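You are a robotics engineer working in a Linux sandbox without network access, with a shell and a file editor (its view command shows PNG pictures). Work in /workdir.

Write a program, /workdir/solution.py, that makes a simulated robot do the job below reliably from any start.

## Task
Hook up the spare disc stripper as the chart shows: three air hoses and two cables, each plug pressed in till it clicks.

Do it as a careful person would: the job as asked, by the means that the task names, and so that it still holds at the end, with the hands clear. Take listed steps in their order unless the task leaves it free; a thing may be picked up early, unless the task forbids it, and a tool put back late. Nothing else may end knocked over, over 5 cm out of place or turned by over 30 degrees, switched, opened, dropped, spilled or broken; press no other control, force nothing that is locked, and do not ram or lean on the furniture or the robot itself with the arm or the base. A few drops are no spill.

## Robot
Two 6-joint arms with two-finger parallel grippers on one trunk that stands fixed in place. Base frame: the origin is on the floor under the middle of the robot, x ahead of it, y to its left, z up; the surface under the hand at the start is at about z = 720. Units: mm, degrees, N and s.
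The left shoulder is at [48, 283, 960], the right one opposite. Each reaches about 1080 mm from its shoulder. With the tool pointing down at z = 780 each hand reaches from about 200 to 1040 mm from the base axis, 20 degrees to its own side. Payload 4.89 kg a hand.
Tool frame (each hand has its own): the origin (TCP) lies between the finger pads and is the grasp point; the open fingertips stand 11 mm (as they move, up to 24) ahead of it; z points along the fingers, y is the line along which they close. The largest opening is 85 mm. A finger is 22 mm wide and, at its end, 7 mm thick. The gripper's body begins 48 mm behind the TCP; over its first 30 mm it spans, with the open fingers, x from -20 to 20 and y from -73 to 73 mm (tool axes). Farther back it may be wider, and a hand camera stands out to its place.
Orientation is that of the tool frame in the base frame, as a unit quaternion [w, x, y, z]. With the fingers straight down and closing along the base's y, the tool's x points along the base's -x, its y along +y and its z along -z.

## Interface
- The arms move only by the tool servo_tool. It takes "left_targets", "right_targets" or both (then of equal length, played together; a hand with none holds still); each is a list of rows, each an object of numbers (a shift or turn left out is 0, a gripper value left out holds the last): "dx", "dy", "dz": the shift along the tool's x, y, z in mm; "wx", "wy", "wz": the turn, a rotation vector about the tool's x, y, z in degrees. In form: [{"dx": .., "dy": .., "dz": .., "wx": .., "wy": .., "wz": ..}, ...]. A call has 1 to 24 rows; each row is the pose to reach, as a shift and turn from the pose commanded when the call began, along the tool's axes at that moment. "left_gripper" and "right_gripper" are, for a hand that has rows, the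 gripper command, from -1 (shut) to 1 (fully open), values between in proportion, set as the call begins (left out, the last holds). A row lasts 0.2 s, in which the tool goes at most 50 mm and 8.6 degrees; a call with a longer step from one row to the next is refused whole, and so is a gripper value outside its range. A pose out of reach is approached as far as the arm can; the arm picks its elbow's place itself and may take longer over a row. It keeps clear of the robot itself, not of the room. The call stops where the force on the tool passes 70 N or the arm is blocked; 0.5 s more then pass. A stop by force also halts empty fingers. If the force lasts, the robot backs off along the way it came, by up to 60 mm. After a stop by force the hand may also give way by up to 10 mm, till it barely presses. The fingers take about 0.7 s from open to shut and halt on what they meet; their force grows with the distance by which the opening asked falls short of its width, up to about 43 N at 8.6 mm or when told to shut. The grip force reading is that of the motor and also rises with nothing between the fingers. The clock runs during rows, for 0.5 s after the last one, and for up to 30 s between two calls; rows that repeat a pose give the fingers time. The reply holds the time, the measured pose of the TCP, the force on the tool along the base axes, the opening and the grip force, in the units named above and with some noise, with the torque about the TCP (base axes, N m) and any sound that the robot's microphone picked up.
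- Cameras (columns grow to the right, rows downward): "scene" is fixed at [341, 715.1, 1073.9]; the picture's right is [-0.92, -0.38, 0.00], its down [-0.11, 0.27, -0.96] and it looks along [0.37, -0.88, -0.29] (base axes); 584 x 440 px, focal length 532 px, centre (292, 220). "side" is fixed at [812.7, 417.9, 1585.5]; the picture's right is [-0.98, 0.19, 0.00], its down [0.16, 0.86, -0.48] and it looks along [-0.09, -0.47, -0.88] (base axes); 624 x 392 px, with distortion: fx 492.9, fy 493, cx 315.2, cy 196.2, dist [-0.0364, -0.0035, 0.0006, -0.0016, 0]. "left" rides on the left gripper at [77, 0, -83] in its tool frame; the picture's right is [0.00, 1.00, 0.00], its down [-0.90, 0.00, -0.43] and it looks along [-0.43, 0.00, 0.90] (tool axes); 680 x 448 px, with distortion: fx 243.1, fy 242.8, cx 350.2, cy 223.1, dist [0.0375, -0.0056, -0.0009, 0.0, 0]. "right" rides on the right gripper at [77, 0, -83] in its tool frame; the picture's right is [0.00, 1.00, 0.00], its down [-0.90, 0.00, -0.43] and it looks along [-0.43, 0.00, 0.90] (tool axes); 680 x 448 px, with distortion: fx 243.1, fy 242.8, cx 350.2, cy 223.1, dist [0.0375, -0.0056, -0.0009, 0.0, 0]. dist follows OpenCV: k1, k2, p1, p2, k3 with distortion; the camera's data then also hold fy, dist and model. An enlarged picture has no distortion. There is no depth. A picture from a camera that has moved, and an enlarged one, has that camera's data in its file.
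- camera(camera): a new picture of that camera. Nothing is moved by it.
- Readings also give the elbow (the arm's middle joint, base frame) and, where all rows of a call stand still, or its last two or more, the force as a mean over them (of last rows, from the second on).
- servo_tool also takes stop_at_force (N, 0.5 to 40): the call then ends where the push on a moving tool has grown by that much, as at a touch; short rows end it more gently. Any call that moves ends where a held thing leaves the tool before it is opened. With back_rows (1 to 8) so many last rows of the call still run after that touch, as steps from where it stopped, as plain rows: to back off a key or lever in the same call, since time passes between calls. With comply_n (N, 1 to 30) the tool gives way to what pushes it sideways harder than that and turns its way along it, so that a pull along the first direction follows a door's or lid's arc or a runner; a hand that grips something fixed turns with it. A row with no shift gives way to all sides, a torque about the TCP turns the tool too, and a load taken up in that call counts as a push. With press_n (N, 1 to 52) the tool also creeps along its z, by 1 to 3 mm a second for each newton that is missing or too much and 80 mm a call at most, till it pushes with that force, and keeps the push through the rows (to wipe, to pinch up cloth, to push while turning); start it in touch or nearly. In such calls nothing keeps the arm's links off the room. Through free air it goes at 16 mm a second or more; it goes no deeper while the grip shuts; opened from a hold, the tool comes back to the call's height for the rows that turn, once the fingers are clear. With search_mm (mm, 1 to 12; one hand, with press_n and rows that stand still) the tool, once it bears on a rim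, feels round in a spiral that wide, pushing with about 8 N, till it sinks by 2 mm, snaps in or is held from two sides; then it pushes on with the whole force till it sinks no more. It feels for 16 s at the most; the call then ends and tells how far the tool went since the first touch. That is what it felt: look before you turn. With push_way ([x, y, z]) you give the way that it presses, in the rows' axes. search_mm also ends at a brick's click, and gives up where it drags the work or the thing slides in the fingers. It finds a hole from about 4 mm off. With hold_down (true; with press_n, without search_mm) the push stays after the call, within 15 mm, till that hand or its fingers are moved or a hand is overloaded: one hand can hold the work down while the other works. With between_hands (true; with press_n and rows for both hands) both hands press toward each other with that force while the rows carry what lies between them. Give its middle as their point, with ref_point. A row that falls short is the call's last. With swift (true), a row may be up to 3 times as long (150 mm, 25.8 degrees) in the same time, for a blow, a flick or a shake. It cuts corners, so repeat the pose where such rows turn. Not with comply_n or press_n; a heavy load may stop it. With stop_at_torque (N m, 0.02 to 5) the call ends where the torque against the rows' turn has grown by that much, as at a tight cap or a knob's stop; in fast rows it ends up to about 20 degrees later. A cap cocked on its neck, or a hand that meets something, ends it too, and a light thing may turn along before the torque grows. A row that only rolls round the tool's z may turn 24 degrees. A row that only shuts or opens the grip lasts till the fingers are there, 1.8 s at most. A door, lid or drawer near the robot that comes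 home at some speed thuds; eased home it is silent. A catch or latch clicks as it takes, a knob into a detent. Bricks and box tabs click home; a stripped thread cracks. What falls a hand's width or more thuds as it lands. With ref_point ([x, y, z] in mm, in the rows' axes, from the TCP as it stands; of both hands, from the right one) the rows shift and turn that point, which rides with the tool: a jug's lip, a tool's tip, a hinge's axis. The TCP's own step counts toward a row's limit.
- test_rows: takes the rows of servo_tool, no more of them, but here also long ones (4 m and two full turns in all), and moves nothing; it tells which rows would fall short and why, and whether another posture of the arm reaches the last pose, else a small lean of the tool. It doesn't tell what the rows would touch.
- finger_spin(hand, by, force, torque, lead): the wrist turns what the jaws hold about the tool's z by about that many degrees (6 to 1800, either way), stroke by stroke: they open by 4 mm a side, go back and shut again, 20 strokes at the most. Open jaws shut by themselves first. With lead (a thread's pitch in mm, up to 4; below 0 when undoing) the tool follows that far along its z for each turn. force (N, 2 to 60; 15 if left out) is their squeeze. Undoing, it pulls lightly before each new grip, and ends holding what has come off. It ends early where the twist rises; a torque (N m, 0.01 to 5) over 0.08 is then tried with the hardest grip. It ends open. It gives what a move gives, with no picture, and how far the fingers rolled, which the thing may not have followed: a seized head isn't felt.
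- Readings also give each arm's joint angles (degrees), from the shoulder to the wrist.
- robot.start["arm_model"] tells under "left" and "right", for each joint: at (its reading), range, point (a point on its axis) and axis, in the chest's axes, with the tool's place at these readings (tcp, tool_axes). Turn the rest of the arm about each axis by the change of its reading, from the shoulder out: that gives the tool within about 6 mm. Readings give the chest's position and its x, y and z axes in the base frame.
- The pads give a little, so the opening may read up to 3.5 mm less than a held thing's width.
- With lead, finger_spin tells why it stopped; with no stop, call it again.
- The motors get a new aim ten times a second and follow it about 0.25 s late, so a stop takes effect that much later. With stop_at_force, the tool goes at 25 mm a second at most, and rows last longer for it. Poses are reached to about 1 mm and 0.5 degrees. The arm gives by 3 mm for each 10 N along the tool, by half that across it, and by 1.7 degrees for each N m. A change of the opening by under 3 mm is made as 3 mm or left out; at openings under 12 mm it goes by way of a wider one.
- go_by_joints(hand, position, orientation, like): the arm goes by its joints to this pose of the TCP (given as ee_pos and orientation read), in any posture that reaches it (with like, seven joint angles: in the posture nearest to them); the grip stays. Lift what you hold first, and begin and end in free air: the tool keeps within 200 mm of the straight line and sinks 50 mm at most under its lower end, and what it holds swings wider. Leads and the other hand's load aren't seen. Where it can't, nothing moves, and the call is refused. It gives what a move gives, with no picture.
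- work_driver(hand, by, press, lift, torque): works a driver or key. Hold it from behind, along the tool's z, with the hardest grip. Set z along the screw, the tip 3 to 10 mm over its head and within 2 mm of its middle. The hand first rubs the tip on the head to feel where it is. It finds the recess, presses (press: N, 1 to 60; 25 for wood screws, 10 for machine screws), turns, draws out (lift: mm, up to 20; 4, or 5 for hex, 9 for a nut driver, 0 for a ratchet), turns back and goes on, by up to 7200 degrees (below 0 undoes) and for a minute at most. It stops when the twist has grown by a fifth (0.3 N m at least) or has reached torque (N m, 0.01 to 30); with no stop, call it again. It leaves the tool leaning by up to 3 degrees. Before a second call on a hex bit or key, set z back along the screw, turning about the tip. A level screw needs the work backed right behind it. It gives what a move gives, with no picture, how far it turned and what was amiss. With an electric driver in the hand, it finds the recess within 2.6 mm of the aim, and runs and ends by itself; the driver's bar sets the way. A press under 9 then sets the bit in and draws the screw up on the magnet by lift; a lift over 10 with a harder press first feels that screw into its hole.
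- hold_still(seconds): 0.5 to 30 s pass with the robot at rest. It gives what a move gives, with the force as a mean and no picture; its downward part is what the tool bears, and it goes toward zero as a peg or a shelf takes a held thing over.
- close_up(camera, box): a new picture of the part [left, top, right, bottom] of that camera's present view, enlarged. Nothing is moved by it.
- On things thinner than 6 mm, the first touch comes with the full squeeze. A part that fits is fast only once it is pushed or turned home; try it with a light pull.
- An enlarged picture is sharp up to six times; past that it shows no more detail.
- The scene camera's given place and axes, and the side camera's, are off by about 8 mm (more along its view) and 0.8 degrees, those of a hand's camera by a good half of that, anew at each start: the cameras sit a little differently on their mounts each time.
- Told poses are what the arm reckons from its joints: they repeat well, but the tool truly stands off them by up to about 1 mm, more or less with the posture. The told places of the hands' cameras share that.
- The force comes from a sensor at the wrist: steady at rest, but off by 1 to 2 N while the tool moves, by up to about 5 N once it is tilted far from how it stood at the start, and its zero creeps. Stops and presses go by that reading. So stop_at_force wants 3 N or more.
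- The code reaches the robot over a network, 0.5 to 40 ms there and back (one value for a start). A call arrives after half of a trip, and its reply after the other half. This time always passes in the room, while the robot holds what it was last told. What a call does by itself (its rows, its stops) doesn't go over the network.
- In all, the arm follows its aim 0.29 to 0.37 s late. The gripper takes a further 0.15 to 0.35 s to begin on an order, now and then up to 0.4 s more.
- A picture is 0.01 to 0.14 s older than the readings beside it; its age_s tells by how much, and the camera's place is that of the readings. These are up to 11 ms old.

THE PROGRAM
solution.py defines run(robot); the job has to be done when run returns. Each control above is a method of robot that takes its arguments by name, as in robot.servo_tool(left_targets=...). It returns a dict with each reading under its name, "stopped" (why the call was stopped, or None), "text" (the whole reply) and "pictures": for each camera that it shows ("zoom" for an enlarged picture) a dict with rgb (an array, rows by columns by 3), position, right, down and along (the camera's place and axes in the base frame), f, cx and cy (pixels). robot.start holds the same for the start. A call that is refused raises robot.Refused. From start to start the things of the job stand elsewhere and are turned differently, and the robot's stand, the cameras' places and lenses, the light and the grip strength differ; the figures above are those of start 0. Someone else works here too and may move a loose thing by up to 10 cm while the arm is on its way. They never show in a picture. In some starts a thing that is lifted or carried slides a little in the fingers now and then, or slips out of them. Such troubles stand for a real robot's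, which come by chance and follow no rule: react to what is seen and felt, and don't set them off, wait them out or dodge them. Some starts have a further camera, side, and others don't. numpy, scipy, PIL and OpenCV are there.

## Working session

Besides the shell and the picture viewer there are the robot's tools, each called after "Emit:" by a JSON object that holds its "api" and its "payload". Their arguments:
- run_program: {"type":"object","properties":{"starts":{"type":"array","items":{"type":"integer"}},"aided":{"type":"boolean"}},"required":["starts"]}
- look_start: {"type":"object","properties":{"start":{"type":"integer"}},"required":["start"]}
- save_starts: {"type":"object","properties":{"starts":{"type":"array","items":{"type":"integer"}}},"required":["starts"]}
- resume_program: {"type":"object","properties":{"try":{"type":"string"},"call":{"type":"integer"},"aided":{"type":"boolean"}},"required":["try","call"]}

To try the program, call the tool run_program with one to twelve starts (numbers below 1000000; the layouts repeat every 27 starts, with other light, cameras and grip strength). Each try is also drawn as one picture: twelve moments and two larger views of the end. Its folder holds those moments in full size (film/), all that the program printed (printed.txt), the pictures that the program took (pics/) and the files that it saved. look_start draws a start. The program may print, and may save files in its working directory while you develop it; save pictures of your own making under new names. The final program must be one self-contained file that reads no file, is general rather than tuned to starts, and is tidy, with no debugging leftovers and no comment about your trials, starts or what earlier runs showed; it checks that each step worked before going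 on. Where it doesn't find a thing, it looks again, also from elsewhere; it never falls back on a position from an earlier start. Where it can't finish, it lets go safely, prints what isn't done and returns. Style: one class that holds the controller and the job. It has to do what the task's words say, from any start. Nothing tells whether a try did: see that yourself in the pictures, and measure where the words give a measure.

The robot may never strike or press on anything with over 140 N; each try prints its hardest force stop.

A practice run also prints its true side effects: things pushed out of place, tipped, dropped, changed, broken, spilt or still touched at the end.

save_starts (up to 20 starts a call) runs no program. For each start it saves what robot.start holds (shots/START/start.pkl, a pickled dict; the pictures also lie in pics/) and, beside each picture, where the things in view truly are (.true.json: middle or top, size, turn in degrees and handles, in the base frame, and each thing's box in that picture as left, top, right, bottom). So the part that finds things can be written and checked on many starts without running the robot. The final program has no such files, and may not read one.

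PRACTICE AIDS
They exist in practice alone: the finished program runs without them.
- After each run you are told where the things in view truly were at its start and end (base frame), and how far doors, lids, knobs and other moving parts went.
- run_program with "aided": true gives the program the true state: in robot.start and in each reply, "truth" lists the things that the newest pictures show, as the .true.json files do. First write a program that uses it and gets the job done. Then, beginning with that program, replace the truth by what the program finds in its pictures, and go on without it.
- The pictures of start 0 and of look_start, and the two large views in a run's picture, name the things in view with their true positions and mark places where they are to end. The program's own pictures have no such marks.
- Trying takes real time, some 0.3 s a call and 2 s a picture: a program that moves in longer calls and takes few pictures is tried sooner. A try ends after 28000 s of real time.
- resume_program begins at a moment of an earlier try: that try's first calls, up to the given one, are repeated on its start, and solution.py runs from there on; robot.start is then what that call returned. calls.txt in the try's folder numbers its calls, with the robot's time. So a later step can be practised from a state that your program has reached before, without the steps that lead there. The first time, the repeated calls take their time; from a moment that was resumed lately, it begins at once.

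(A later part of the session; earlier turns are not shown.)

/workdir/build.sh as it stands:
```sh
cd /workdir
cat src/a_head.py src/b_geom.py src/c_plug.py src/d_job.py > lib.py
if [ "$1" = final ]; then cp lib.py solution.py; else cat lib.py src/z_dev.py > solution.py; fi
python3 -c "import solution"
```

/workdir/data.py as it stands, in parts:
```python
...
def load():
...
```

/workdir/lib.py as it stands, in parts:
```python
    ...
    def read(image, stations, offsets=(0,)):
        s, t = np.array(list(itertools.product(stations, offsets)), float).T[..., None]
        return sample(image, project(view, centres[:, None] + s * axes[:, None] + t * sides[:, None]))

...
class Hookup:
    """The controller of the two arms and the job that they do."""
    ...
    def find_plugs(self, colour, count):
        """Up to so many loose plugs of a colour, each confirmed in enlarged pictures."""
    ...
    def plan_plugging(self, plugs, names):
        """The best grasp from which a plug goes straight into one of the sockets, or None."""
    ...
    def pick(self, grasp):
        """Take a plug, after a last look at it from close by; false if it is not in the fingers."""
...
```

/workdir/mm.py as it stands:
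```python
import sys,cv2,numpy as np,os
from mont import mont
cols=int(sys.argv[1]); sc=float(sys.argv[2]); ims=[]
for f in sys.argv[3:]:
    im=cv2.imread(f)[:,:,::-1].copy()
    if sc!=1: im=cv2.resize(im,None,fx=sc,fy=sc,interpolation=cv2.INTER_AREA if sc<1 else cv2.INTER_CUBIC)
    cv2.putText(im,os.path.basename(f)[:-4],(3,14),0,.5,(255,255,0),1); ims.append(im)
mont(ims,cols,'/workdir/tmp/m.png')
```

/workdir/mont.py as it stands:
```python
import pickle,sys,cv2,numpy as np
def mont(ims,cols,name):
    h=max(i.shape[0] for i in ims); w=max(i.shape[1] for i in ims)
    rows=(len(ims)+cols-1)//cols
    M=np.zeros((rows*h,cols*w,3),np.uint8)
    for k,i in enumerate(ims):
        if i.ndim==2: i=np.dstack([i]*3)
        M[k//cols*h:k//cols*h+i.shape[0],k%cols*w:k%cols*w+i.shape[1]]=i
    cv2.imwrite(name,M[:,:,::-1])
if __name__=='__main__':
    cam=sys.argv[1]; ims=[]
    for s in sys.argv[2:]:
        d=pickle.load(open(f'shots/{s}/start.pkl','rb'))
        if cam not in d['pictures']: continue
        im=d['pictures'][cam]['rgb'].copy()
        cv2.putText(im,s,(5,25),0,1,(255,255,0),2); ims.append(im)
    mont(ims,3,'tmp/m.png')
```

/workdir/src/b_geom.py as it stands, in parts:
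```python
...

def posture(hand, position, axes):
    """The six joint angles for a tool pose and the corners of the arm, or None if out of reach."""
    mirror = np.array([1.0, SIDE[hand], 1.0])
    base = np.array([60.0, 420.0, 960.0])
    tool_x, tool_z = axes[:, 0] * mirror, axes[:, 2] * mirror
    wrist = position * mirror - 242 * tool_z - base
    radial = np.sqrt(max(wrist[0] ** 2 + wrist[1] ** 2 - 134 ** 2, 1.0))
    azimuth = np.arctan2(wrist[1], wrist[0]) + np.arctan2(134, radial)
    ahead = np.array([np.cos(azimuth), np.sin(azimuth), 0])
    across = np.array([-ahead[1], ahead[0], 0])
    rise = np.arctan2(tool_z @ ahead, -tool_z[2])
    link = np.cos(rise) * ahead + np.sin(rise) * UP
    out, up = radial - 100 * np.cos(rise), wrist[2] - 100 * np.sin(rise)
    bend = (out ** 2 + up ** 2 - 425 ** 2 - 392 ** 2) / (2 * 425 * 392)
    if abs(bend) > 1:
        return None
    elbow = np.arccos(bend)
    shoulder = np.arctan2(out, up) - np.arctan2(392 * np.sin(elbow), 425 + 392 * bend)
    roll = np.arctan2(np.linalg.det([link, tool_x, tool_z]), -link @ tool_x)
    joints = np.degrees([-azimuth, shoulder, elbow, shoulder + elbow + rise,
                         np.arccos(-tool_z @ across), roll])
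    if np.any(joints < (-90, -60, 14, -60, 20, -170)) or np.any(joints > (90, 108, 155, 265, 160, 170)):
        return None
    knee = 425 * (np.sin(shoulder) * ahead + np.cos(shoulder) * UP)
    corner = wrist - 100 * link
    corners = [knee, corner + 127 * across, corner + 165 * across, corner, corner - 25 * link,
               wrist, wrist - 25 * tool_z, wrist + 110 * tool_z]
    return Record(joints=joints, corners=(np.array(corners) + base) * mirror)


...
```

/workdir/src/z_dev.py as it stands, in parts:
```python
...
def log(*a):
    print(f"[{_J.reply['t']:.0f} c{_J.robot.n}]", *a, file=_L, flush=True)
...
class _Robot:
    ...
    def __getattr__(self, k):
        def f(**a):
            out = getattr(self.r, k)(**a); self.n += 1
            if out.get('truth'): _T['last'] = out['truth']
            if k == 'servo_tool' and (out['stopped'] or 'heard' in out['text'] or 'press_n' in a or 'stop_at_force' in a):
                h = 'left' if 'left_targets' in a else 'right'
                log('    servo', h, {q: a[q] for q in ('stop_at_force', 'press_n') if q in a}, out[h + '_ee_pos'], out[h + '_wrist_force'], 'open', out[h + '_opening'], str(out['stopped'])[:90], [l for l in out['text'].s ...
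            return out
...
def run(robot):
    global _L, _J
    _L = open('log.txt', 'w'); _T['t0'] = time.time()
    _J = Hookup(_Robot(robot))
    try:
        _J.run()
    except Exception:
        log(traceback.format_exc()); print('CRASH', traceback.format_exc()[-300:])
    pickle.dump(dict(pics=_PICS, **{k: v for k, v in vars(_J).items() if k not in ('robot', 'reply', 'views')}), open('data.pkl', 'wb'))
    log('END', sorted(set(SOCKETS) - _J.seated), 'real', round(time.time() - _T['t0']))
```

Emit:
{"api": "run_program", "payload": {"starts": [0,2], "aided": true}}

```text
start 0: the program ran to its end; ended at 25 s after 21 calls; force stops 0; side effects: none; picture: runs/010_start0/film.png
truly, at the start (base frame, mm): blue hose middle [590.0, 83.0, 723.0]; blue hose plug middle [598.0, 253.0, 728.0], turned -3.0 degrees; blue hose plug middle [580.0, -87.0, 728.0], turned 177.0 degrees; red hose middle [821.0, -77.0, 723.0]; red hose plug middle [800.0, 107.0, 728.0], turned 5.0 degrees; red hose plug middle [839.0, -260.0, 728.0], turned -175.0 degrees; green hose middle [881.0, 7.0, 727.0]; green hose plug middle [896.0, 172.0, 728.0], turned 164.0 degrees; green hose plug middle [968.0, -23.0, 728.0], turned 137.0 degrees; grey cable middle [827.0, -146.0, 728.0]; grey cable plug middle [880.0, 42.0, 728.0], turned 163.0 degrees; grey cable plug middle [800.0, -339.0, 728.0], turned -6.0 degrees; yellow cable middle [927.0, -6.0, 723.0]; yellow cable plug middle [944.0, 148.0, 728.0], turned 176.0 degrees; yellow cable plug middle [909.0, -160.0, 728.0], turned -166.0 degrees
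truly, at the end (base frame, mm): blue hose middle [590.0, 83.0, 723.0]; blue hose plug middle [598.0, 253.0, 728.0], turned -3.0 degrees; blue hose plug middle [580.0, -87.0, 728.0], turned 177.0 degrees; red hose middle [821.0, -77.0, 723.0]; red hose plug middle [800.0, 107.0, 728.0], turned 5.0 degrees; red hose plug middle [839.0, -260.0, 728.0], turned -175.0 degrees; green hose middle [881.0, 7.0, 727.0]; green hose plug middle [896.0, 172.0, 728.0], turned 164.0 degrees; green hose plug middle [968.0, -23.0, 728.0], turned 137.0 degrees; grey cable middle [827.0, -146.0, 728.0]; grey cable plug middle [880.0, 42.0, 728.0], turned 163.0 degrees; grey cable plug middle [800.0, -339.0, 728.0], turned -6.0 degrees; yellow cable middle [927.0, -6.0, 723.0]; yellow cable plug middle [944.0, 148.0, 728.0], turned 176.0 degrees; yellow cable plug middle [909.0, -160.0, 728.0], turned -166.0 degrees; hook-up chart middle [1081.0, -34.0, 853.0], turned -89.0 degrees
CRASH ocess_time(); out = old(*a, **k); s = show(out, *a)
                                   ~~~^^^^^^^^^
  File "solution.py", line 786, in find_plugs
    if not near(guess.centre, tried, 15) and not near(guess.centre, [p.centre for p in plugs], 15):
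           ^^^^
NameError: name 'near' is not defined

start 2: the program ran to its end; ended at 26 s after 21 calls; force stops 0; side effects: none; picture: runs/010_start2/film.png
truly, at the start (base frame, mm): blue hose middle [583.0, 13.0, 723.0]; blue hose plug middle [584.0, 183.0, 728.0], turned -1.0 degrees; blue hose plug middle [582.0, -157.0, 728.0], turned 180.0 degrees; red hose middle [790.0, -70.0, 723.0]; red hose plug middle [773.0, 113.0, 728.0], turned 1.0 degrees; red hose plug middle [806.0, -252.0, 728.0], turned -179.0 degrees; green hose middle [818.0, 74.0, 723.0]; green hose plug middle [821.0, 246.0, 728.0], turned 159.0 degrees; green hose plug middle [851.0, -103.0, 728.0], turned 3.0 degrees; grey cable middle [798.0, 71.0, 728.0]; grey cable plug middle [874.0, 249.0, 728.0], turned 150.0 degrees; grey cable plug middle [773.0, -121.0, 728.0], turned -2.0 degrees; yellow cable middle [959.0, 84.0, 723.0]; yellow cable plug middle [957.0, 239.0, 728.0], turned -177.0 degrees; yellow cable plug middle [961.0, -71.0, 728.0], turned -8.0 degrees
truly, at the end (base frame, mm): blue hose middle [583.0, 13.0, 723.0]; blue hose plug middle [584.0, 183.0, 728.0], turned -1.0 degrees; blue hose plug middle [582.0, -157.0, 728.0], turned 180.0 degrees; red hose middle [790.0, -70.0, 723.0]; red hose plug middle [773.0, 113.0, 728.0], turned 1.0 degrees; red hose plug middle [806.0, -252.0, 728.0], turned -179.0 degrees; green hose middle [818.0, 74.0, 723.0]; green hose plug middle [821.0, 246.0, 728.0], turned 159.0 degrees; green hose plug middle [851.0, -103.0, 728.0], turned 3.0 degrees; grey cable middle [798.0, 71.0, 728.0]; grey cable plug middle [874.0, 249.0, 728.0], turned 150.0 degrees; grey cable plug middle [773.0, -121.0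, 728.0], turned -2.0 degrees; yellow cable middle [959.0, 84.0, 723.0]; yellow cable plug middle [957.0, 239.0, 728.0], turned -177.0 degrees; yellow cable plug middle [961.0, -71.0, 728.0], turned -8.0 degrees
CRASH ocess_time(); out = old(*a, **k); s = show(out, *a)
                                   ~~~^^^^^^^^^
  File "solution.py", line 786, in find_plugs
    if not near(guess.centre, tried, 15) and not near(guess.centre, [p.centre for p in plugs], 15):
           ^^^^
NameError: name 'near' is not defined
```

```bash
cd /workdir && python3 - <<'E'
g=open('src/b_geom.py').read()
g=g.replace('''def posture(''','''def near(point, places, distance):
    return any(np.linalg.norm(point - place) < distance for place in places)


def posture(''',1)
open('src/b_geom.py','w').write(g)
E
cat > chk.py <<'E'
import dis,builtins,re,lib
src=open('lib.py').read()
def walk(c):
    for i in dis.get_instructions(c):
        if i.opname=='LOAD_GLOBAL' and not hasattr(lib,i.argval) and not hasattr(builtins,i.argval): print('UNDEFINED',i.argval,'in',c.co_name)
    for k in c.co_consts:
        if hasattr(k,'co_code'): walk(k)
walk(compile(src,'lib','exec'))
for a in set(re.findall(r'self\.(\w+)',src)):
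    if not hasattr(lib.Hookup,a) and not re.search(r'self\.%s\b[^\n(]* = '%a,src): print('NO ATTR',a)
for n in set(re.findall(r'def (\w+)',src))|set(re.findall(r'\b([A-Z_]{4,})\b',src)):
    if len(re.findall(r'\b%s\b'%n,src))<2 and n not in('__init__','INTER_LINEAR','MORPH_CLOSE'): print('UNUSED',n)
for i,l in enumerate(src.split('\n')):
    if len(l)>120: print('LONG',i+1,end=' ')
print(len(src.split('\n')),'lines')
E
echo 'python3 chk.py' >> build.sh; sh build.sh
```

```text
LONG 59 LONG 697 LONG 913 1072 lines
```

Emit:
{"api": "run_program", "payload": {"starts": [0,2], "aided": true}}

```text
start 0: the program ran to its end; ended at 245 s after 140 calls; force stops 0; side effects: none; picture: runs/011_start0/film.png
truly, at the start (base frame, mm): blue hose middle [590.0, 83.0, 723.0]; blue hose plug middle [598.0, 253.0, 728.0], turned -3.0 degrees; blue hose plug middle [580.0, -87.0, 728.0], turned 177.0 degrees; red hose middle [821.0, -77.0, 723.0]; red hose plug middle [800.0, 107.0, 728.0], turned 5.0 degrees; red hose plug middle [839.0, -260.0, 728.0], turned -175.0 degrees; green hose middle [881.0, 7.0, 727.0]; green hose plug middle [896.0, 172.0, 728.0], turned 164.0 degrees; green hose plug middle [968.0, -23.0, 728.0], turned 137.0 degrees; grey cable middle [827.0, -146.0, 728.0]; grey cable plug middle [880.0, 42.0, 728.0], turned 163.0 degrees; grey cable plug middle [800.0, -339.0, 728.0], turned -6.0 degrees; yellow cable middle [927.0, -6.0, 723.0]; yellow cable plug middle [944.0, 148.0, 728.0], turned 176.0 degrees; yellow cable plug middle [909.0, -160.0, 728.0], turned -166.0 degrees
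truly, at the end (base frame, mm): blue hose middle [732.0, 144.0, 797.0]; blue hose plug middle [677.0, 200.0, 757.0], turned -75.0 degrees; blue hose plug middle [698.0, 124.0, 763.0], turned 177.0 degrees; red hose middle [785.0, -21.0, 751.0]; red hose plug middle [860.0, 130.0, 728.0], turned 165.0 degrees; red hose plug middle [698.0, -82.0, 765.0], turned 164.0 degrees; green hose middle [830.0, 49.0, 727.0]; green hose plug middle [774.0, 218.0, 728.0], turned -178.0 degrees; green hose plug middle [956.0, -64.0, 728.0], turned 73.0 degrees; grey cable middle [789.0, -121.0, 725.0]; grey cable plug middle [846.0, 62.0, 728.0], turned 156.0 degrees; grey cable plug middle [773.0, -315.0, 728.0], turned 1.0 degrees; yellow cable middle [927.0, -6.0, 723.0]; yellow cable plug middle [944.0, 148.0, 728.0], turned 176.0 degrees; yellow cable plug middle [909.0, -160.0, 728.0], turned -19.0 degrees; hook-up chart middle [1081.0, -34.0, 853.0], turned -89.0 degrees
CRASH 
    out = getattr(self.r, k)(**a); self.n += 1
           ~~~~~~~~~~~~^^
Refused: row 1 steps farther than a row can; nothing moved

start 2: the program ran to its end; ended at 446 s after 236 calls; force stops 0; side effects: none; picture: runs/011_start2/film.png
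truly, at the start (base frame, mm): blue hose middle [583.0, 13.0, 723.0]; blue hose plug middle [584.0, 183.0, 728.0], turned -1.0 degrees; blue hose plug middle [582.0, -157.0, 728.0], turned 180.0 degrees; red hose middle [790.0, -70.0, 723.0]; red hose plug middle [773.0, 113.0, 728.0], turned 1.0 degrees; red hose plug middle [806.0, -252.0, 728.0], turned -179.0 degrees; green hose middle [818.0, 74.0, 723.0]; green hose plug middle [821.0, 246.0, 728.0], turned 159.0 degrees; green hose plug middle [851.0, -103.0, 728.0], turned 3.0 degrees; grey cable middle [798.0, 71.0, 728.0]; grey cable plug middle [874.0, 249.0, 728.0], turned 150.0 degrees; grey cable plug middle [773.0, -121.0, 728.0], turned -2.0 degrees; yellow cable middle [959.0, 84.0, 723.0]; yellow cable plug middle [957.0, 239.0, 728.0], turned -177.0 degrees; yellow cable plug middle [961.0, -71.0, 728.0], turned -8.0 degrees
truly, at the end (base frame, mm): blue hose middle [731.0, 193.0, 790.0]; blue hose plug middle [676.0, 250.0, 757.0], turned 13.0 degrees; blue hose plug middle [699.0, 174.0, 766.0], turned 179.0 degrees; red hose middle [743.0, 42.0, 776.0]; red hose plug middle [698.0, 132.0, 763.0], turned -44.0 degrees; red hose plug middle [698.0, -32.0, 765.0], turned -167.0 degrees; green hose middle [798.0, 21.0, 747.0]; green hose plug middle [698.0, 90.0, 763.0], turned -3.0 degrees; green hose plug middle [893.0, -124.0, 728.0], turned 31.0 degrees; grey cable middle [827.0, 133.0, 732.0]; grey cable plug middle [916.0, 306.0, 728.0], turned -30.0 degrees; grey cable plug middle [773.0, -48.0, 728.0], turned 179.0 degrees; yellow cable middle [959.0, 84.0, 723.0]; yellow cable plug middle [957.0, 239.0, 728.0], turned -171.0 degrees; yellow cable plug middle [961.0, -71.0, 728.0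], turned -2.0 degrees; hook-up chart middle [1097.0, 16.0, 853.0], turned -87.0 degrees
CRASH 
    out = getattr(self.r, k)(**a); self.n += 1
           ~~~~~~~~~~~~^^
Refused: row 1 steps farther than a row can; nothing moved
```

```bash
cd /workdir; cut -c1-250 runs/011_start0/log.txt | grep -v "measure_plug\|^  \|confirm"; cat runs/011_start0/calls.txt | sed -n 20,40p | cut -c1-150
```

```text
[17 c15] calibrate True [697.8  -0.6 720.6  -0. ] {'left': array([ 3.1,  2.9, -1.6, -0.4,  0.1, -0.1]), 'right': array([  3.7,  -1.8, -10.6,  -0.1,  -0.3,  -0.2])} (2.7s)
[20 c18] find_chart [983.8 -42.7 720.6   1.5] (2.3s)
[25 c24] find_plugs blue 2 ['[579.9 -86.8 727.9] h-93 e0', '[597.8 252.8 727.9] h87 e0'] TRUE [([598.0, 253.0, 728.0], -3.0, 90), ([580.0, -87.0, 728.0], 177.0, 90)] (1.1s)
[25 c24] plan_plugging right [579.9 -86.8 727.9] h-93 e0 -> P held [ 1.7  0.  27.5] lean 45.0 s0.00 wrist [0.0, 0.0, 1.0] open 28 cost 4 (0.7s)
[35 c29]     servo right {'stop_at_force': 6} [581.4, -65.5, 746.3] [1.5, -1.6, -0.4] open 28.1 None []
[40 c31] pick True open 15.6 (0.2s)
[40 c32] look_in_hand [ 0.9 -0.5 28. ] lean 46.1 s0.93 open 15.6 base [580.5 -85.9 772.4] tilt 90.7 TRUE [([603.0, 247.0, 728.0], 8.0, 90), ([580.0, -87.0, 773.0], 178.0, 90)] (0.4s)
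[48 c35] look_in_hand [ 1.7 -0.5 27.9] lean 46.5 s0.91 open 15.6 base [697.6 123.2 794.7] tilt 0.2 TRUE [([595.0, 261.0, 728.0], -149.0, 88), ([698.0, 124.0, 795.0], 178.0, 1)] (0.3s)
[49 c37]     servo right {'stop_at_force': 6} [678.3, 124.0, 793.1] [-1.2, -0.8, 0.8] open 15.6 stopped in row 9 (right hand): the force on the tool changed by as much as was asked; the  []
[51 c38]     servo right {'stop_at_force': 26} [679.5, 123.8, 786.8] [-5.1, -1.9, 18.4] open 15.6 None []
[54 c39]     servo right {'stop_at_force': 38} [681.6, 124.1, 779.0] [-9.3, -6.3, 27.6] open 15.6 None ['heard: snap']
[57 c39] press True off [ 2.8  0.2 -5.1] (0.0s)
[64 c42] handle seated 1 real 90 (0.9s)
[68 c46] find_plugs blue 1 ['[576.5 254.4 727.9] h136 e0'] TRUE [([577.0, 254.0, 728.0], -134.0, 88), ([699.0, 124.0, 763.0], 177.0, 2)] (0.8s)
[68 c46] plan_plugging left [576.5 254.4 727.9] h136 e0 -> AIR held [ 3.7  0.  26.9] lean 53.0 s0.00 wrist [0.0, 0.0, 1.0] open 28 cost 4 (0.0s)
[76 c51]     servo left {'stop_at_force': 6} [589.8, 240.7, 747.2] [-0.6, 0.4, 0.3] open 28.1 None []
[81 c53] pick True open 15.2 (0.2s)
[81 c54] look_in_hand [ 3.6  0.3 26.9] lean 60.2 s0.81 open 15.2 base [576.9 253.5 772.3] tilt 97.0 TRUE [([577.0, 253.0, 772.0], -136.0, 98), ([699.0, 124.0, 763.0], 177.0, 2)] (0.4s)
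[88 c57] look_in_hand [ 2.9  0.8 26.6] lean 61.6 s0.91 open 14.7 base [676.3 199.5 791.1] tilt 1.7 TRUE [([676.0, 200.0, 791.0], -75.0, 1), ([699.0, 124.0, 763.0], 177.0, 2)] (0.3s)
[89 c59]     servo left {'stop_at_force': 6} [654.0, 198.8, 779.8] [3.2, -1.9, -5.8] open 14.7 stopped in row 9 (left hand): the force on the tool changed by as much as was asked; the c []
[92 c60]     servo left {'stop_at_force': 26} [654.7, 198.9, 776.2] [-0.4, -2.2, 13.3] open 15.2 None []
[94 c61]     servo left {'stop_at_force': 38} [655.5, 198.6, 770.0] [-6.1, -1.3, 25.3] open 15.2 None ['heard: snap']
[97 c61] press True off [ 1.7 -0.  -2.8] (0.0s)
[104 c64] handle seated 2 real 135 (1.0s)
[108 c71] find_plugs red 2 ['[799.6 107.  727.9] h97 e0', '[ 839.2 -259.9  727.9] h-85 e0'] TRUE [([800.0, 107.0, 728.0], 5.0, 90), ([839.0, -260.0, 728.0], -175.0, 90)] (1.3s)
[108 c71] plan_plugging right [ 839.2 -259.9  727.9] h-85 e0 -> SHUT held [ 1.7  0.  27.5] lean 45.0 s0.00 wrist [0.0, 0.0, 1.0] open 28 cost 2 (0.2s)
[118 c76]     servo right {'stop_at_force': 6} [837.7, -238.2, 746.0] [0.4, -0.9, -0.3] open 28.3 None []
[123 c78] pick True open 15.2 (0.2s)
[123 c79] look_in_hand [ 1.8 -0.5 29.2] lean 46.0 s0.97 open 15.2 base [ 840.4 -260.4  772.1] tilt 91.4 TRUE [([809.0, 104.0, 728.0], -22.0, 90), ([840.0, -261.0, 773.0], -175.0, 90)] (0.3s)
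[131 c82] look_in_hand [ 2.8 -0.5 29. ] lean 48.3 s0.99 open 15.2 base [697.  -83.4 797. ] tilt 2.3 TRUE [([775.0, 93.0, 728.0], -154.0, 90), ([697.0, -83.0, 797.0], 165.0, 1)] (0.4s)
[132 c84]     servo right {'stop_at_force': 6} [677.5, -81.7, 797.5] [-3.2, -1.1, -0.1] open 15.2 stopped in row 7 (right hand): the force on the tool changed by as much as was asked; the  []
[134 c85]     servo right {'press_n': 12} [677.1, -83.6, 789.8] [-1.3, 0.2, 0.0] open 15.2 stopped in row 3 (right hand): it sank and bears again, or is held from two sides; the com []
[144 c86]     servo right {'stop_at_force': 26} [677.9, -83.2, 788.3] [-5.6, -0.4, 14.9] open 15.2 None []
[146 c87]     servo right {'stop_at_force': 38} [680.3, -82.8, 784.4] [-9.4, 0.2, 29.5] open 15.2 None []
[148 c87] press False off [ 2.4 -0.8 -2.6] (0.0s)
[150 c89] look_in_hand [ 2.  -0.6 24.1] lean 59.2 s0.90 open 15.2 base [700.9 -84.3 787.7] tilt 8.0 TRUE [([789.0, 113.0, 728.0], -159.0, 90), ([702.0, -84.0, 788.0], 163.0, 7)] (0.3s)
[152 c91]     servo right {'stop_at_force': 6} [677.4, -81.7, 789.9] [-3.2, -2.2, 0.1] open 15.2 stopped in row 8 (right hand): the force on the tool changed by as much as was asked; the  []
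[154 c92]     servo right {'press_n': 12} [675.8, -82.1, 782.8] [-1.1, -0.1, 0.0] open 15.2 stopped in row 3 (right hand): it sank and bears again, or is held from two sides; the com []
[157 c93]     servo right {'stop_at_force': 26} [675.7, -82.2, 782.0] [-7.3, -1.5, 17.3] open 15.2 None []
[159 c94]     servo right {'stop_at_force': 38} [677.5, -81.9, 776.9] [-10.7, -4.8, 28.5] open 15.2 None ['heard: snap']
[161 c94] press True off [-0.6  0.1 -2.8] (0.0s)
[168 c97] handle seated 3 real 233 (1.3s)
[172 c102] find_plugs red 1 ['[788.3 112.8 727.9] h111 e0'] TRUE [([789.0, 113.0, 728.0], -159.0, 90), ([698.0, -82.0, 765.0], 164.0, 0)] (1.1s)
[172 c102] plan_plugging right [788.3 112.8 727.9] h111 e0 -> A held [ 1.7  0.  27.5] lean 45.0 s0.00 wrist [0.0, 0.0, 1.0] open 28 cost 9 (0.0s)
[183 c107]     servo right {'stop_at_force': 6} [796.1, 93.8, 745.9] [1.0, 1.4, -0.7] open 27.6 None []
[191 c108] pick False open 3.9 (0.1s)
[198 c111] handle seated 3 real 272 (0.2s)
[202 c116] find_plugs red 1 ['[778.2 127.  727.9] h123 e0'] TRUE [([779.0, 127.0, 728.0], -147.0, 90), ([698.0, -82.0, 765.0], 164.0, 0)] (0.8s)
[202 c116] plan_plugging right [778.2 127.  727.9] h123 e0 -> A held [ 0.3  0.  28.9] lean 45.0 s0.00 wrist [-0.07, -0.05, 1.0] open 28 cost 36 (0.0s)
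[213 c121]     servo right {'stop_at_force': 6} [788.2, 108.4, 747.9] [1.3, 1.6, 0.5] open 28.3 None []
[219 c123] pick True open 14.5 (0.1s)
[219 c124] look_in_hand [ 3.6 -0.9 21.3] lean 83.2 s0.60 open 14.5 base [775.8 121.9 780.9] tilt 127.9 TRUE [([768.0, 135.0, 779.0], -167.0, 102), ([698.0, -82.0, 765.0], 164.0, 0)] (0.3s)
[224 c126]     servo right {'stop_at_force': 5} [843.5, 104.5, 752.9] [0.7, 0.5, 0.4] open 13.6 stopped in row 5 (right hand): the force on the tool changed by as much as was asked; the  []
[225 c126] lay_down [843.5 104.5 752.9] (0.5s)
[233 c129] handle seated 3 real 325 (0.9s)
[237 c134] find_plugs red 1 ['[860.  129.1 727.9] h75 e0'] TRUE [([860.0, 130.0, 728.0], 165.0, 90), ([698.0, -82.0, 765.0], 164.0, 0)] (0.8s)
[237 c134] plan_plugging left [860.  129.1 727.9] h75 e0 -> A held [ 1.7  0.  27.5] lean 45.0 s0.00 wrist [0.0, 0.0, 1.0] open 28 cost 2 (0.0s)
[244 c139]     servo left {'stop_at_force': 6} [857.9, 119.4, 926.3] [0.0, 0.0, 0.6] open 28.1 None []
[245 c139] Traceback (most recent call last):
Refused: row 1 steps farther than a row can; nothing moved

[245 c139] END ['A', 'B', 'COIL', 'EYE', 'IN', 'OPEN', 'OUT'] real 336
20 24.7 s camera
21 24.7 s camera
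22 25.4 s close_up
23 25.5 s close_up
24 25.6 s close_up
25 29.4 s servo_tool
26 33.6 s servo_tool
27 33.6 s close_up
28 35.0 s servo_tool
29 36.7 s servo_tool
30 38.5 s servo_tool
31 40.1 s servo_tool
32 40.1 s close_up
33 45.8 s servo_tool
34 47.6 s servo_tool
35 47.6 s close_up
36 49.1 s servo_tool
37 51.4 s servo_tool
38 54.4 s servo_tool
39 57.0 s servo_tool
40 59.4 s servo_tool
```

View /workdir/runs/011_start2/film.png

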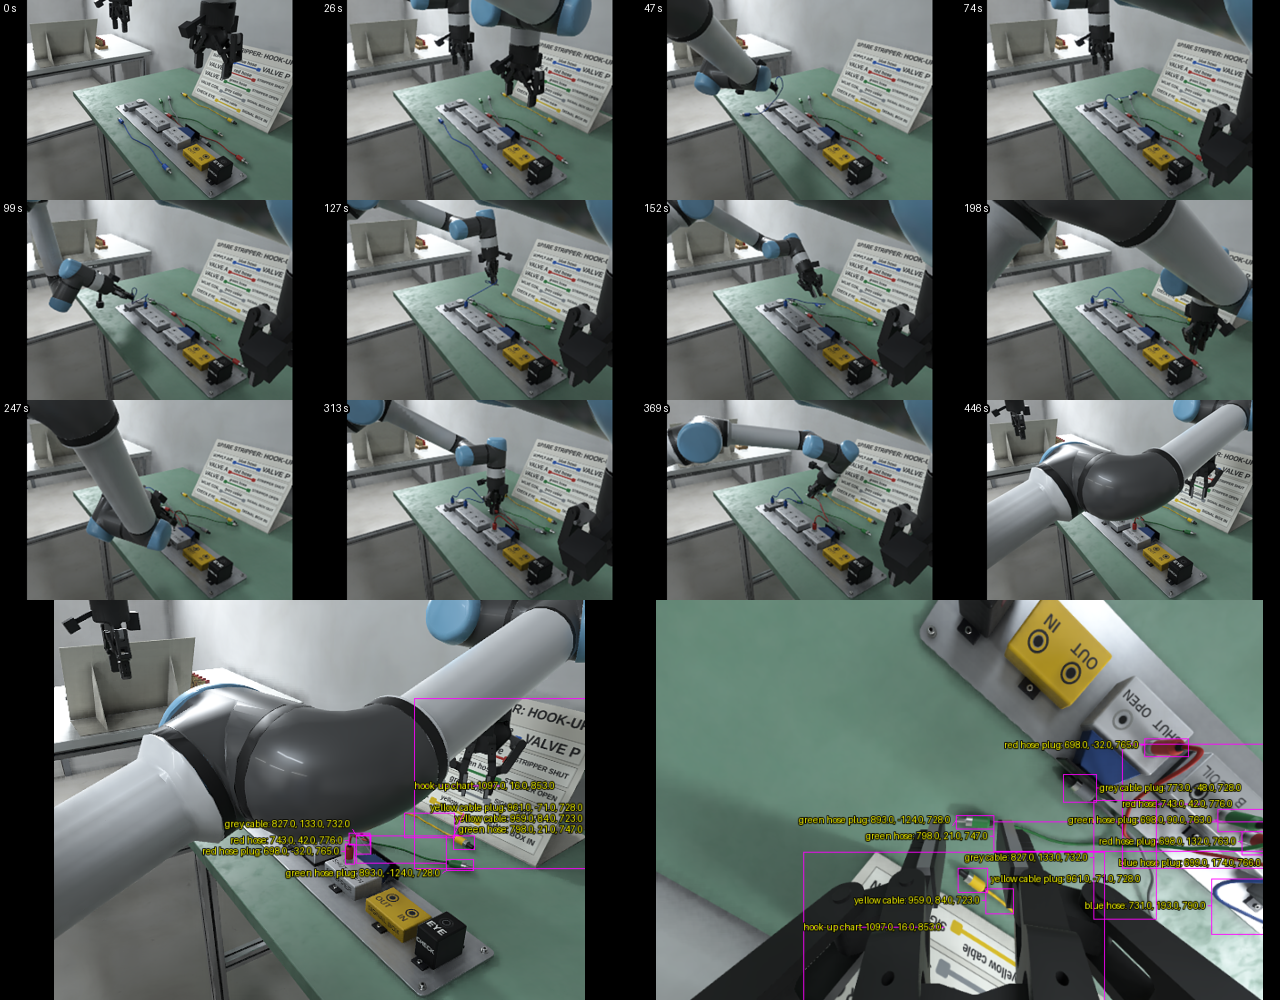

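```bash
cd /workdir && cat > lg.sh <<'E'
cut -c1-${2:-215} runs/$1/log.txt | grep -v "measure_plug\|^  \|confirm\|handle seated\|calibrate" | sed -e "s/(right hand)\|(left hand)//; s/: the force on the tool changed by as much as was asked; the c\?//; s/{'stop_at_force': \([0-9]*\)}/F\1/; s/ None \[\]//; s/([0-9.]*s)$//; s/\.0\b//g; s/, / /g; s/  */ /g"
E
sh lg.sh 011_start2 | cut -c1-170 | head -80; python3 mm.py 3 0.7 runs/011_start0/pics/{104,105,119,124}_zoom.png 2>&1 | tail -1; ls runs/011_start0/pics | grep png | tr '\n' ' '
```

```text
[21 c18] find_chart [1000.4 15.4 720.5 2.9] 
[26 c24] find_plugs blue 2 ['[ 581.9 -156.6 727.9] h-90 e-0' '[584. 183.2 727.9] h90 e0'] TRUE [([584 183 728] -1 90) ([582 -157 728] 180 90)] 
[26 c24] plan_plugging right [ 581.9 -156.6 727.9] h-90 e-0 -> P held [ 1.7 0. 27.5] lean 45 s0.00 wrist [-0 -0 1] open 28 cost 12 
[36 c29] servo right F6 [582.1 -136.3 746.1] [0.6 3.4 0.4] open 28.1
[41 c31] pick True open 15.7 
[41 c32] look_in_hand [ 0.9 -0.2 27.6] lean 45.5 s0.96 open 15.7 base [ 581.9 -156.5 771.8] tilt 90.4 TRUE [([582 180 728] 2 90) ([582 -157 773] 179 90)] 
[49 c35] look_in_hand [ 1.9 -0.5 28.2] lean 46.4 s0.92 open 15.7 base [698.8 172.7 794.1] tilt 0.6 TRUE [([524 274 728] -102 90) ([698 173 794] 176 1)] 
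[51 c37] servo right F6 [679.3 173.7 793.3] [-1.4 2.3 2.1] open 15.7 stopped in row 10 []
[53 c38] servo right F26 [680.7 174.3 787] [-4.9 -1.1 20.3] open 15.7
[56 c39] servo right F38 [681.7 174.3 779.9] [-10.4 -5.3 30] open 15.7 None ['heard: snap']
[59 c39] press True off [ 2.3 0.1 -4.4] 
[70 c47] find_plugs blue 1 ['[941.6 282.7 727.9] h17 e0'] TRUE [([941 282 728] -77 90) ([699 174 763] 173 2)] 
[70 c47] plan_plugging left [941.6 282.7 727.9] h17 e0 -> AIR held [ 3.7 0. 26.9] lean 53 s0.00 wrist [0 0 1] open 28 cost 7 
[82 c53] servo left F6 [924.3 276.5 747.5] [-0.7 0.5 0.8] open 27.5
[88 c55] pick True open 15.7 
[88 c56] look_in_hand [ 3.8 0.9 26.5] lean 53.5 s0.78 open 15.7 base [942. 281.9 773.4] tilt 90.7 TRUE [([941 282 772] -74 90) ([699 174 763] 173 2)] 
[97 c59] look_in_hand [ 2.7 -0.4 26.8] lean 54 s0.85 open 15.7 base [677.4 248.5 789.6] tilt 0.6 TRUE [([677 249 790] 2 0) ([698 174 763] 173 1)] 
[99 c61] servo left F6 [656.6 249.9 782.4] [-1.5 -0.4 -2.8] open 15.7 stopped in row 10 []
[101 c62] servo left F26 [657.7 250 778.6] [-4.9 0 19.2] open 15.7
[104 c63] servo left F38 [659.5 250.1 772.4] [-9.4 2 31.3] open 15.7
[107 c63] press False off [ 3. -0.1 -3. ] 
[109 c65] look_in_hand [-0.7 -0.3 21.5] lean 59.2 s0.82 open 15.1 base [680.5 249.8 781. ] tilt 5.4 TRUE [([680 250 781] 7 6) ([698 174 763] 174 1)] 
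[111 c67] servo left F6 [658 249.7 774.6] [-1.6 -0.8 -2.3] open 15.1 stopped in row 10 []
[113 c68] servo left F26 [657.7 249.8 771] [-7.9 1.3 18.4] open 15.1
[116 c69] servo left F38 [658 249.8 769.5] [-15.7 3.3 41.5] open 15.1
[118 c69] press False off [ 0.3 -0.3 1.6] 
[120 c71] look_in_hand [ 0.3 -0.2 20. ] lean 67.7 s0.82 open 15.1 base [680.6 248.9 771.7] tilt 8.7 TRUE [([682 249 772] 11 7) ([698 174 763] 174 1)] 
[130 c74] servo left F5 [904.4 201.5 754.1] [-19.6 -0.2 4.1] open 15.1 stopped in row 5 []
[131 c74] lay_down [904.4 201.5 754.1] 
[135 c77] servo left {} [771.2 169.5 950.6] [0 -0.5 0.4] open 27.3 None ['heard: thud']
[144 c82] find_plugs blue 1 ['[860.9 153.5 727.9] h-87 e0'] TRUE [([861 153 728] -177 90) ([699 174 766] 179 2)] 
[144 c82] plan_plugging left [860.9 153.5 727.9] h-87 e0 -> AIR held [ 1.7 0. 27.5] lean 45 s0.00 wrist [0 0 1] open 28 cost 28 
[154 c87] servo left F6 [859.6 173.5 746.5] [-1.3 -1.3 0.3] open 27.5
[159 c89] pick True open 15.1 
[159 c90] look_in_hand [ 2.5 -0.6 27.2] lean 45.7 s0.81 open 15.1 base [861.6 152.7 773.4] tilt 90.6 TRUE [([861 154 772] -177 90) ([699 174 766] 179 2)] 
[167 c93] look_in_hand [ 1.2 -0.6 28.1] lean 46.5 s0.81 open 15.1 base [677.9 249.5 789. ] tilt 1.1 TRUE [([677 250 789] 12 1) ([699 174 766] 179 2)] 
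[169 c95] servo left F6 [656.9 250.3 786.2] [-1.5 -0.2 1.9] open 15.1 stopped in row 10 []
[171 c96] servo left F26 [657.8 249.9 776.4] [-6.4 0 14.2] open 15.1 None ['heard: snap']
[174 c96] press True off [ 0.7 -0.4 -1.3] 
[186 c105] find_plugs red 2 ['[774.5 112. 727.9] h92 e0' '[ 774.9 -258.5 727.9] h-92 e0'] TRUE [([775 112 728] -178 90) ([775 -259 728] -2 90)] 
[186 c105] plan_plugging None 
[186 c105] plan_shifting right [ 774.9 -258.5 727.9] h-92 e0 -> None held [11.6 0. 21.5] lean 90 s0.00 wrist [0 0 1] open 28 cost 22 
[199 c110] servo right F6 [775.4 -247 750] [0.4 -0.4 0.9] open 28.4
[204 c112] pick True open 15.1 
[208 c114] servo right F5 [818 -249 750.6] [0.5 0 0.3] open 15.1
[210 c114] lay_down [ 818. -249. 750.6] 
[221 c123] find_plugs red 2 ['[774.5 104.7 727.9] h98 e0' '[ 818.1 -260.5 727.9] h-90 e0'] TRUE [([774 104 728] -172 90) ([818 -261 728] 0 90)] 
[221 c123] plan_plugging right [ 818.1 -260.5 727.9] h-90 e0 -> SHUT held [ 1.7 0. 27.5] lean 45 s0.00 wrist [0 0 1] open 28 cost 17 
[232 c128] servo right F6 [817.8 -240 746.2] [0.5 3.4 0.1] open 28.4
[237 c130] pick True open 15.1 
[237 c131] look_in_hand [ 0.8 0. 28.3] lean 45.2 s0.93 open 15.1 base [ 817.7 -261.3 771.1] tilt 90.6 TRUE [([776 100 728] -168 90) ([817 -262 772] 0 90)] 
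[245 c134] look_in_hand [ 1.6 -0.4 28.6] lean 46 s0.94 open 15.1 base [697.9 -31.9 796.4] tilt 0.9 TRUE [([792 158 728] -169 90) ([698 -32 797] -165 0)] 
[247 c136] servo right F6 [679 -32.1 792.7] [0.2 3.3 -2.1] open 15.1 stopped in row 10 []
[249 c137] servo right F26 [680.7 -32 790.4] [-5.8 2 15.3] open 15.1
[252 c138] servo right F38 [682.7 -31.9 787] [-11.5 -1.8 35.3] open 15.1
[255 c138] press False off [ 3.8 -0. 0.5] 
[257 c140] look_in_hand [ 1.5 -0.4 25. ] lean 51.7 s0.76 open 15.1 base [700.2 -32.4 769.4] tilt 6.7 TRUE [([819 178 728] -132 90) ([700 -32 769] -164 6)] 
[259 c142] servo right F6 [680.6 -31.8 792.8] [-0.8 3 0.9] open 15.1 stopped in row 12 []
[262 c143] servo right {'press_n': 12} [679.1 -32.8 786] [-0.1 3.7 1.6] open 15.1 stopped in row 3 : it sank and bears again or is held from two sides; the com []
[275 c144] servo right F26 [679.1 -32.9 784.8] [-7.7 1.8 19.3] open 15.1
[278 c145] servo right F38 [680.3 -32.4 780.3] [-14.2 0.5 33] open 15.1 None ['heard: snap']
[280 c145] press True off [ 0.7 -0.5 -1.9] 
[292 c152] find_plugs red 1 ['[833.7 174.7 727.9] h125 e0'] TRUE [([833 174 728] -145 90) ([698 -33 765] -167 2)] 
[292 c152] plan_plugging None 
[292 c152] plan_shifting left [833.7 174.7 727.9] h125 e0 -> None held [11.6 0. 17.5] lean 90 s0.00 wrist [0 0 1] open 28 cost 8 
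[301 c157] servo left F6 [844.3 162.6 747.1] [-0.6 0.2 5.4] open 28.4
[306 c159] pick True open 15.1 
[309 c161] servo left F5 [811.7 119.1 747.7] [1.3 -0.6 2.6] open 15.1
[311 c161] lay_down [811.7 119.1 747.7] 
[322 c169] find_plugs red 1 ['[808.3 127. 727.9] h123 e0'] TRUE [([808 127 728] -147 90) ([698 -32 765] -167 1)] 
[322 c169] plan_plugging None 
[322 c169] plan_shifting left [808.3 127. 727.9] h123 e0 -> None held [11.6 0. 17.5] lean 90 s0.00 wrist [0 0 1] open 28 cost 5 
[332 c174] servo left F6 [814.6 117.1 746.2] [-0.9 -0.4 2.3] open 27.5
[337 c176] pick True open 15.1 
[341 c178] servo left F5 [818.7 177.8 746.1] [0.3 -0.6 0.4] open 15.1
[342 c178] lay_down [818.7 177.8 746.1] 
[354 c185] find_plugs red 1 ['[831.4 190.1 727.9] h103 e0'] TRUE [([831 190 728] -167 90) ([698 -32 765] -167 1)] 
[354 c185] plan_plugging left [831.4 190.1 727.9] h103 e0 -> A held [ 3.7 0. 26.9] lean 53 s0.00 wrist [0 0 1] open 28 cost 15 
[363 c190] servo left F6 [836.9 171.6 747.4] [0.6 0.3 0.5] open 28.1
[369 c192] pick True open 15.1 
TypeError: 'NoneType' object is not subscriptable
000_left.png 000_right.png 000_scene.png 000_side.png 002_left.png 003_right.png 005_left.png 006_right.png 009_left.png 010_right.png 013_left.png 014_right.png 016_left.png 017_right.png 020_left.png 021_right.png 023_left.png 024_right.png 025_zoom.png 027_zoom.png 028_zoom.png 032_zoom.png 038_zoom.png 042_zoom.png 054_left.png 055_right.png 056_zoom.png 060_zoom.png 066_zoom.png 070_zoom.png 082_left.png 083_right.png 084_zoom.png 085_zoom.png 086_zoom.png 087_zoom.png 091_zoom.png 097_zoom.png 101_zoom.png 109_zoom.png 122_left.png 123_right.png 124_zoom.png 125_zoom.png 128_zoom.png 138_left.png 139_right.png 140_zoom.png 141_zoom.png 145_zoom.png 151_zoom.png 159_left.png 160_right.png 161_zoom.png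 162_zoom.png 165_zoom.png 
```

```bash
cd /workdir && tail -8 runs/011_start0/calls.txt; grep -n "c13[5-9]\]" runs/011_start0/log.txt | cut -c1-200; sh lg.sh 011_start2 | cut -c1-170 | tail -n +81; python3 mm.py 4 0.6 runs/011_start0/pics/{124,128,145,151}_zoom.png
```

```text
132 237.2 s camera
133 237.8 s close_up
134 237.9 s close_up
135 241.2 s servo_tool
136 242.6 s servo_tool
137 242.6 s close_up
138 243.5 s servo_tool
139 244.6 s servo_tool
85:[243 c137] measure_plug       [859.6 129.1 727.5] h75 e0 s0.80 l1.00 (0.1s)
86:[244 c139]     servo left {'stop_at_force': 6} [857.9, 119.4, 926.3] [0.0, 0.0, 0.6] open 28.1 None []
87:[245 c139] Traceback (most recent call last):
124:[245 c139] END ['A', 'B', 'COIL', 'EYE', 'IN', 'OPEN', 'OUT'] real 336
[369 c193] look_in_hand [ 2.7 -0.1 25.4] lean 53.7 s0.87 open 15.1 base [832.6 188.6 773.2] tilt 90.7 TRUE [([833 188 772] -167 90) ([698 -32 765] -167 1)] 
[376 c196] look_in_hand [ 1.7 -0.3 26.3] lean 54.4 s0.92 open 15.1 base [699.8 131.6 795.4] tilt 0.5 TRUE [([699 132 796] -43 0) ([698 -32 765] -167 1)] 
[378 c198] servo left F6 [677.8 131.9 789] [-1.1 -0.8 2.3] open 15.1 stopped in row 9 []
[380 c199] servo left F26 [678.8 132 779.4] [-4.8 0 13.7] open 15.1 None ['heard: snap']
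[384 c199] press True off [ 0.7 -0.1 -0.8] 
[395 c208] find_plugs green 2 ['[779.6 230.3 727.9] h116 e0' '[ 845.3 -134.3 727.9] h-79 e0'] TRUE [([780 230 728] 23 90) ([845 -135 728] 8 90)] 
[395 c208] plan_plugging left [779.6 230.3 727.9] h116 e0 -> B held [ 1.7 0. 27.5] lean 45 s0.00 wrist [0 0 1] open 22 cost 6 
[406 c213] servo left F6 [788.1 211.6 746.7] [1.2 1.2 0.4] open 22
[411 c215] pick True open 15.7 
[411 c216] look_in_hand [ 2.1 0.2 27.3] lean 45.9 s0.76 open 15.7 base [778.8 230.3 773.6] tilt 90.9 TRUE [([779 230 773] -151 90) ([842 -127 728] -49 90)] 
[419 c219] look_in_hand [ 1.1 0. 28. ] lean 46.7 s0.95 open 15.7 base [700.4 89.6 796. ] tilt 0.5 TRUE [([700 89 796] -3 1) ([838 -90 728] 13 90)] 
[420 c221] servo left F6 [678.4 89.8 792.7] [-0.9 -0.7 2] open 15.7 stopped in row 9 []
[423 c222] servo left F26 [679.7 89.5 782.7] [-4.5 2.2 15.9] open 15.7 None ['heard: snap']
[426 c222] press True off [ 0.9 -0.2 -0.7] 
[437 c230] find_plugs green 1 ['[ 892.9 -123.3 727.9] h-57 e0'] TRUE [([698 90 763] -3 1) ([893 -124 728] 31 90)] 
[437 c230] plan_plugging right [ 892.9 -123.3 727.9] h-57 e0 -> OPEN held [ 1.7 0. 27.5] lean 45 s0.00 wrist [0 0 1] open 28 cost 3 
[445 c235] servo right F6 [861.7 -152.1 916.9] [0.3 0 -0.1] open 28.1
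[446 c235] Traceback (most recent call last):
Refused: row 1 steps farther than a row can; nothing moved

[446 c235] END ['COIL' 'EYE' 'IN' 'OPEN' 'OUT'] real 751
```

View /workdir/tmp/m.png

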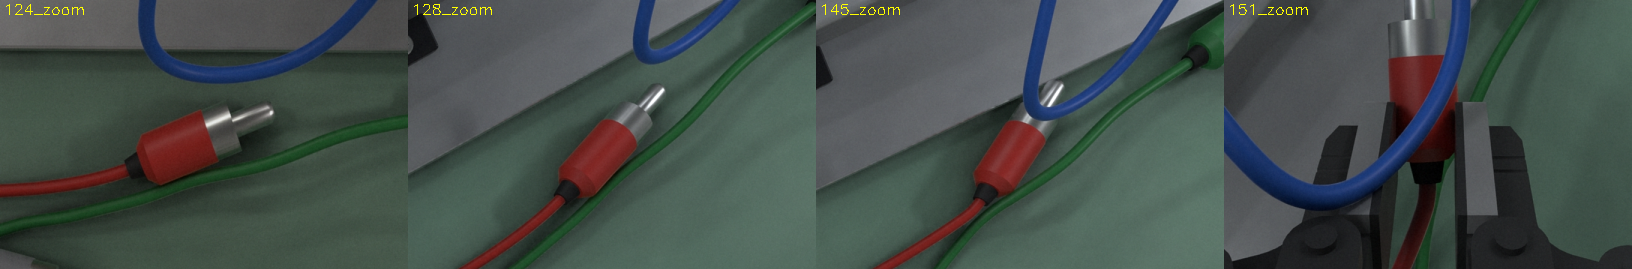

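```bash
cd /workdir && python3 - <<'E'
s=open('src/z_dev.py').read()
s=s.replace("""            if out.get('truth')""","""            print(self.n, k, {q: (len(v), np.round(list(v[-1].values()), 1).tolist()) if 'targets' in q else v for q, v in a.items()}, '\\n', out['text'], file=_T['texts'], flush=True)
            if out.get('truth')""")
s=s.replace("""    _J = Hookup(_Robot(robot))
""","""    _J = Hookup(_Robot(robot)); _T['texts'] = open('texts.txt', 'w')
    if robot.start['t'] > 1:
        cfg = eval(open('/workdir/resume.cfg').read())
        st = pickle.load(open('/workdir/runs/' + cfg['state'], 'rb')); vars(_J).update(st); _J.robot.n = cfg['call']
        _J.robot.start = pickle.load(open(f"/workdir/shots/{cfg['start']}/start.pkl", 'rb')) if 'start' in cfg else robot.start
        Hookup.calibrate = lambda s: True
        if cfg.get('code'): Hookup.run = lambda s: exec(cfg['code'], globals(), dict(self=s))
""")
open('src/z_dev.py','w').write(s)
E
cat > resume.cfg <<'E'
dict(state='011_start0/state_129.pkl',call=129,start=0,code='''
p=self.find_plugs('red',1); g=self.plan_plugging(p,['A']); self.pick(g)
''')
E
sh build.sh
```

```text
LONG 59 LONG 697 LONG 913 1072 lines
```

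Emit:
{"api": "resume_program", "payload": {"try": "011_start0", "call": 129, "aided": true}}

```text
start 0: the program ran to its end; ended at 245 s after 11 calls; force stops 0; side effects: none; picture: runs/012_start0/film.png
truly, at the start (base frame, mm): blue hose middle [590.0, 83.0, 723.0]; blue hose plug middle [598.0, 253.0, 728.0], turned -3.0 degrees; blue hose plug middle [580.0, -87.0, 728.0], turned 177.0 degrees; red hose middle [821.0, -77.0, 723.0]; red hose plug middle [800.0, 107.0, 728.0], turned 5.0 degrees; red hose plug middle [839.0, -260.0, 728.0], turned -175.0 degrees; green hose middle [881.0, 7.0, 727.0]; green hose plug middle [896.0, 172.0, 728.0], turned 164.0 degrees; green hose plug middle [968.0, -23.0, 728.0], turned 137.0 degrees; grey cable middle [827.0, -146.0, 728.0]; grey cable plug middle [880.0, 42.0, 728.0], turned 163.0 degrees; grey cable plug middle [800.0, -339.0, 728.0], turned -6.0 degrees; yellow cable middle [927.0, -6.0, 723.0]; yellow cable plug middle [944.0, 148.0, 728.0], turned 176.0 degrees; yellow cable plug middle [909.0, -160.0, 728.0], turned -166.0 degrees
truly, at the end (base frame, mm): blue hose middle [732.0, 144.0, 797.0]; blue hose plug middle [677.0, 200.0, 757.0], turned -75.0 degrees; blue hose plug middle [698.0, 124.0, 763.0], turned 177.0 degrees; red hose middle [785.0, -21.0, 751.0]; red hose plug middle [860.0, 130.0, 728.0], turned 165.0 degrees; red hose plug middle [698.0, -82.0, 765.0], turned 164.0 degrees; green hose middle [830.0, 49.0, 727.0]; green hose plug middle [774.0, 218.0, 728.0], turned -178.0 degrees; green hose plug middle [956.0, -64.0, 728.0], turned 73.0 degrees; grey cable middle [789.0, -121.0, 725.0]; grey cable plug middle [846.0, 62.0, 728.0], turned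 156.0 degrees; grey cable plug middle [773.0, -315.0, 728.0], turned 1.0 degrees; yellow cable middle [927.0, -6.0, 723.0]; yellow cable plug middle [944.0, 148.0, 728.0], turned 176.0 degrees; yellow cable plug middle [909.0, -160.0, 728.0], turned -19.0 degrees; hook-up chart middle [1081.0, -34.0, 853.0], turned -89.0 degrees
CRASH 
    out = getattr(self.r, k)(**a); self.n += 1
           ~~~~~~~~~~~~^^
Refused: row 1 steps farther than a row can; nothing moved
```

```bash
cd /workdir; d=$(ls -d runs/* | tail -1); echo $d; awk '/^136 servo/,/^137 /' $d/texts.txt | cut -c1-600
```

```text
runs/012_start0
136 servo_tool {'left_targets': (20, [14.0, -10.4, 159.1, -41.0, 31.3, 99.5]), 'left_gripper': -0.3411764705882353} 
 t: 242.9
left_ee_pos: [860.9, 118.3, 938.0]
left_orientation: [-0.074, 0.182, 0.98, 0.015]
left_wrist_force: [-0.1, -0.2, 1.0]
left_moment: [0.02, -0.06, 0.01]
left_opening: 28.1
left_finger_force: 0.1
left_joint angles: [12.1, 73.0, 0.0, 1.1, 65.5, 91.5, -8.8]
left_elbow: [455.9, 327.9, 1084.0]
left hand out of reach, approached as far as the arm can: row 4 (row 4: joint 3 at its end (1 is at the shoulder); short by 2.0 mm and 4.0 degrees)
right_ee_pos: [480.1, -539.2, 1020.7]
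right_orientation: [0.0, 0.001, 1.0, 0.003]
right_wrist_force: [0.8, -0.3, -0.1]
right_moment: [0.05, 0.12, -0.01]
right_opening: 85.1
right_finger_force: 0.1
right_joint angles: [-33.8, -7.8, 0.0, 115.3, 107.4, 89.8, -33.8]
right_elbow: [15.7, -382.0, 1381.2]
left joints allow a turn about the tool's z of: [160.0, -180.0]
chest position: [0.1, 0.0, 960.0]
chest axes: [[1.0, 0.0, 0.0001], [0.0, 1.0, 0.0], [-0.0001, 0.0, 1.0]]
137 close_up {'camera': 'left', 'box': [297, 157, 410, 231]} 
```

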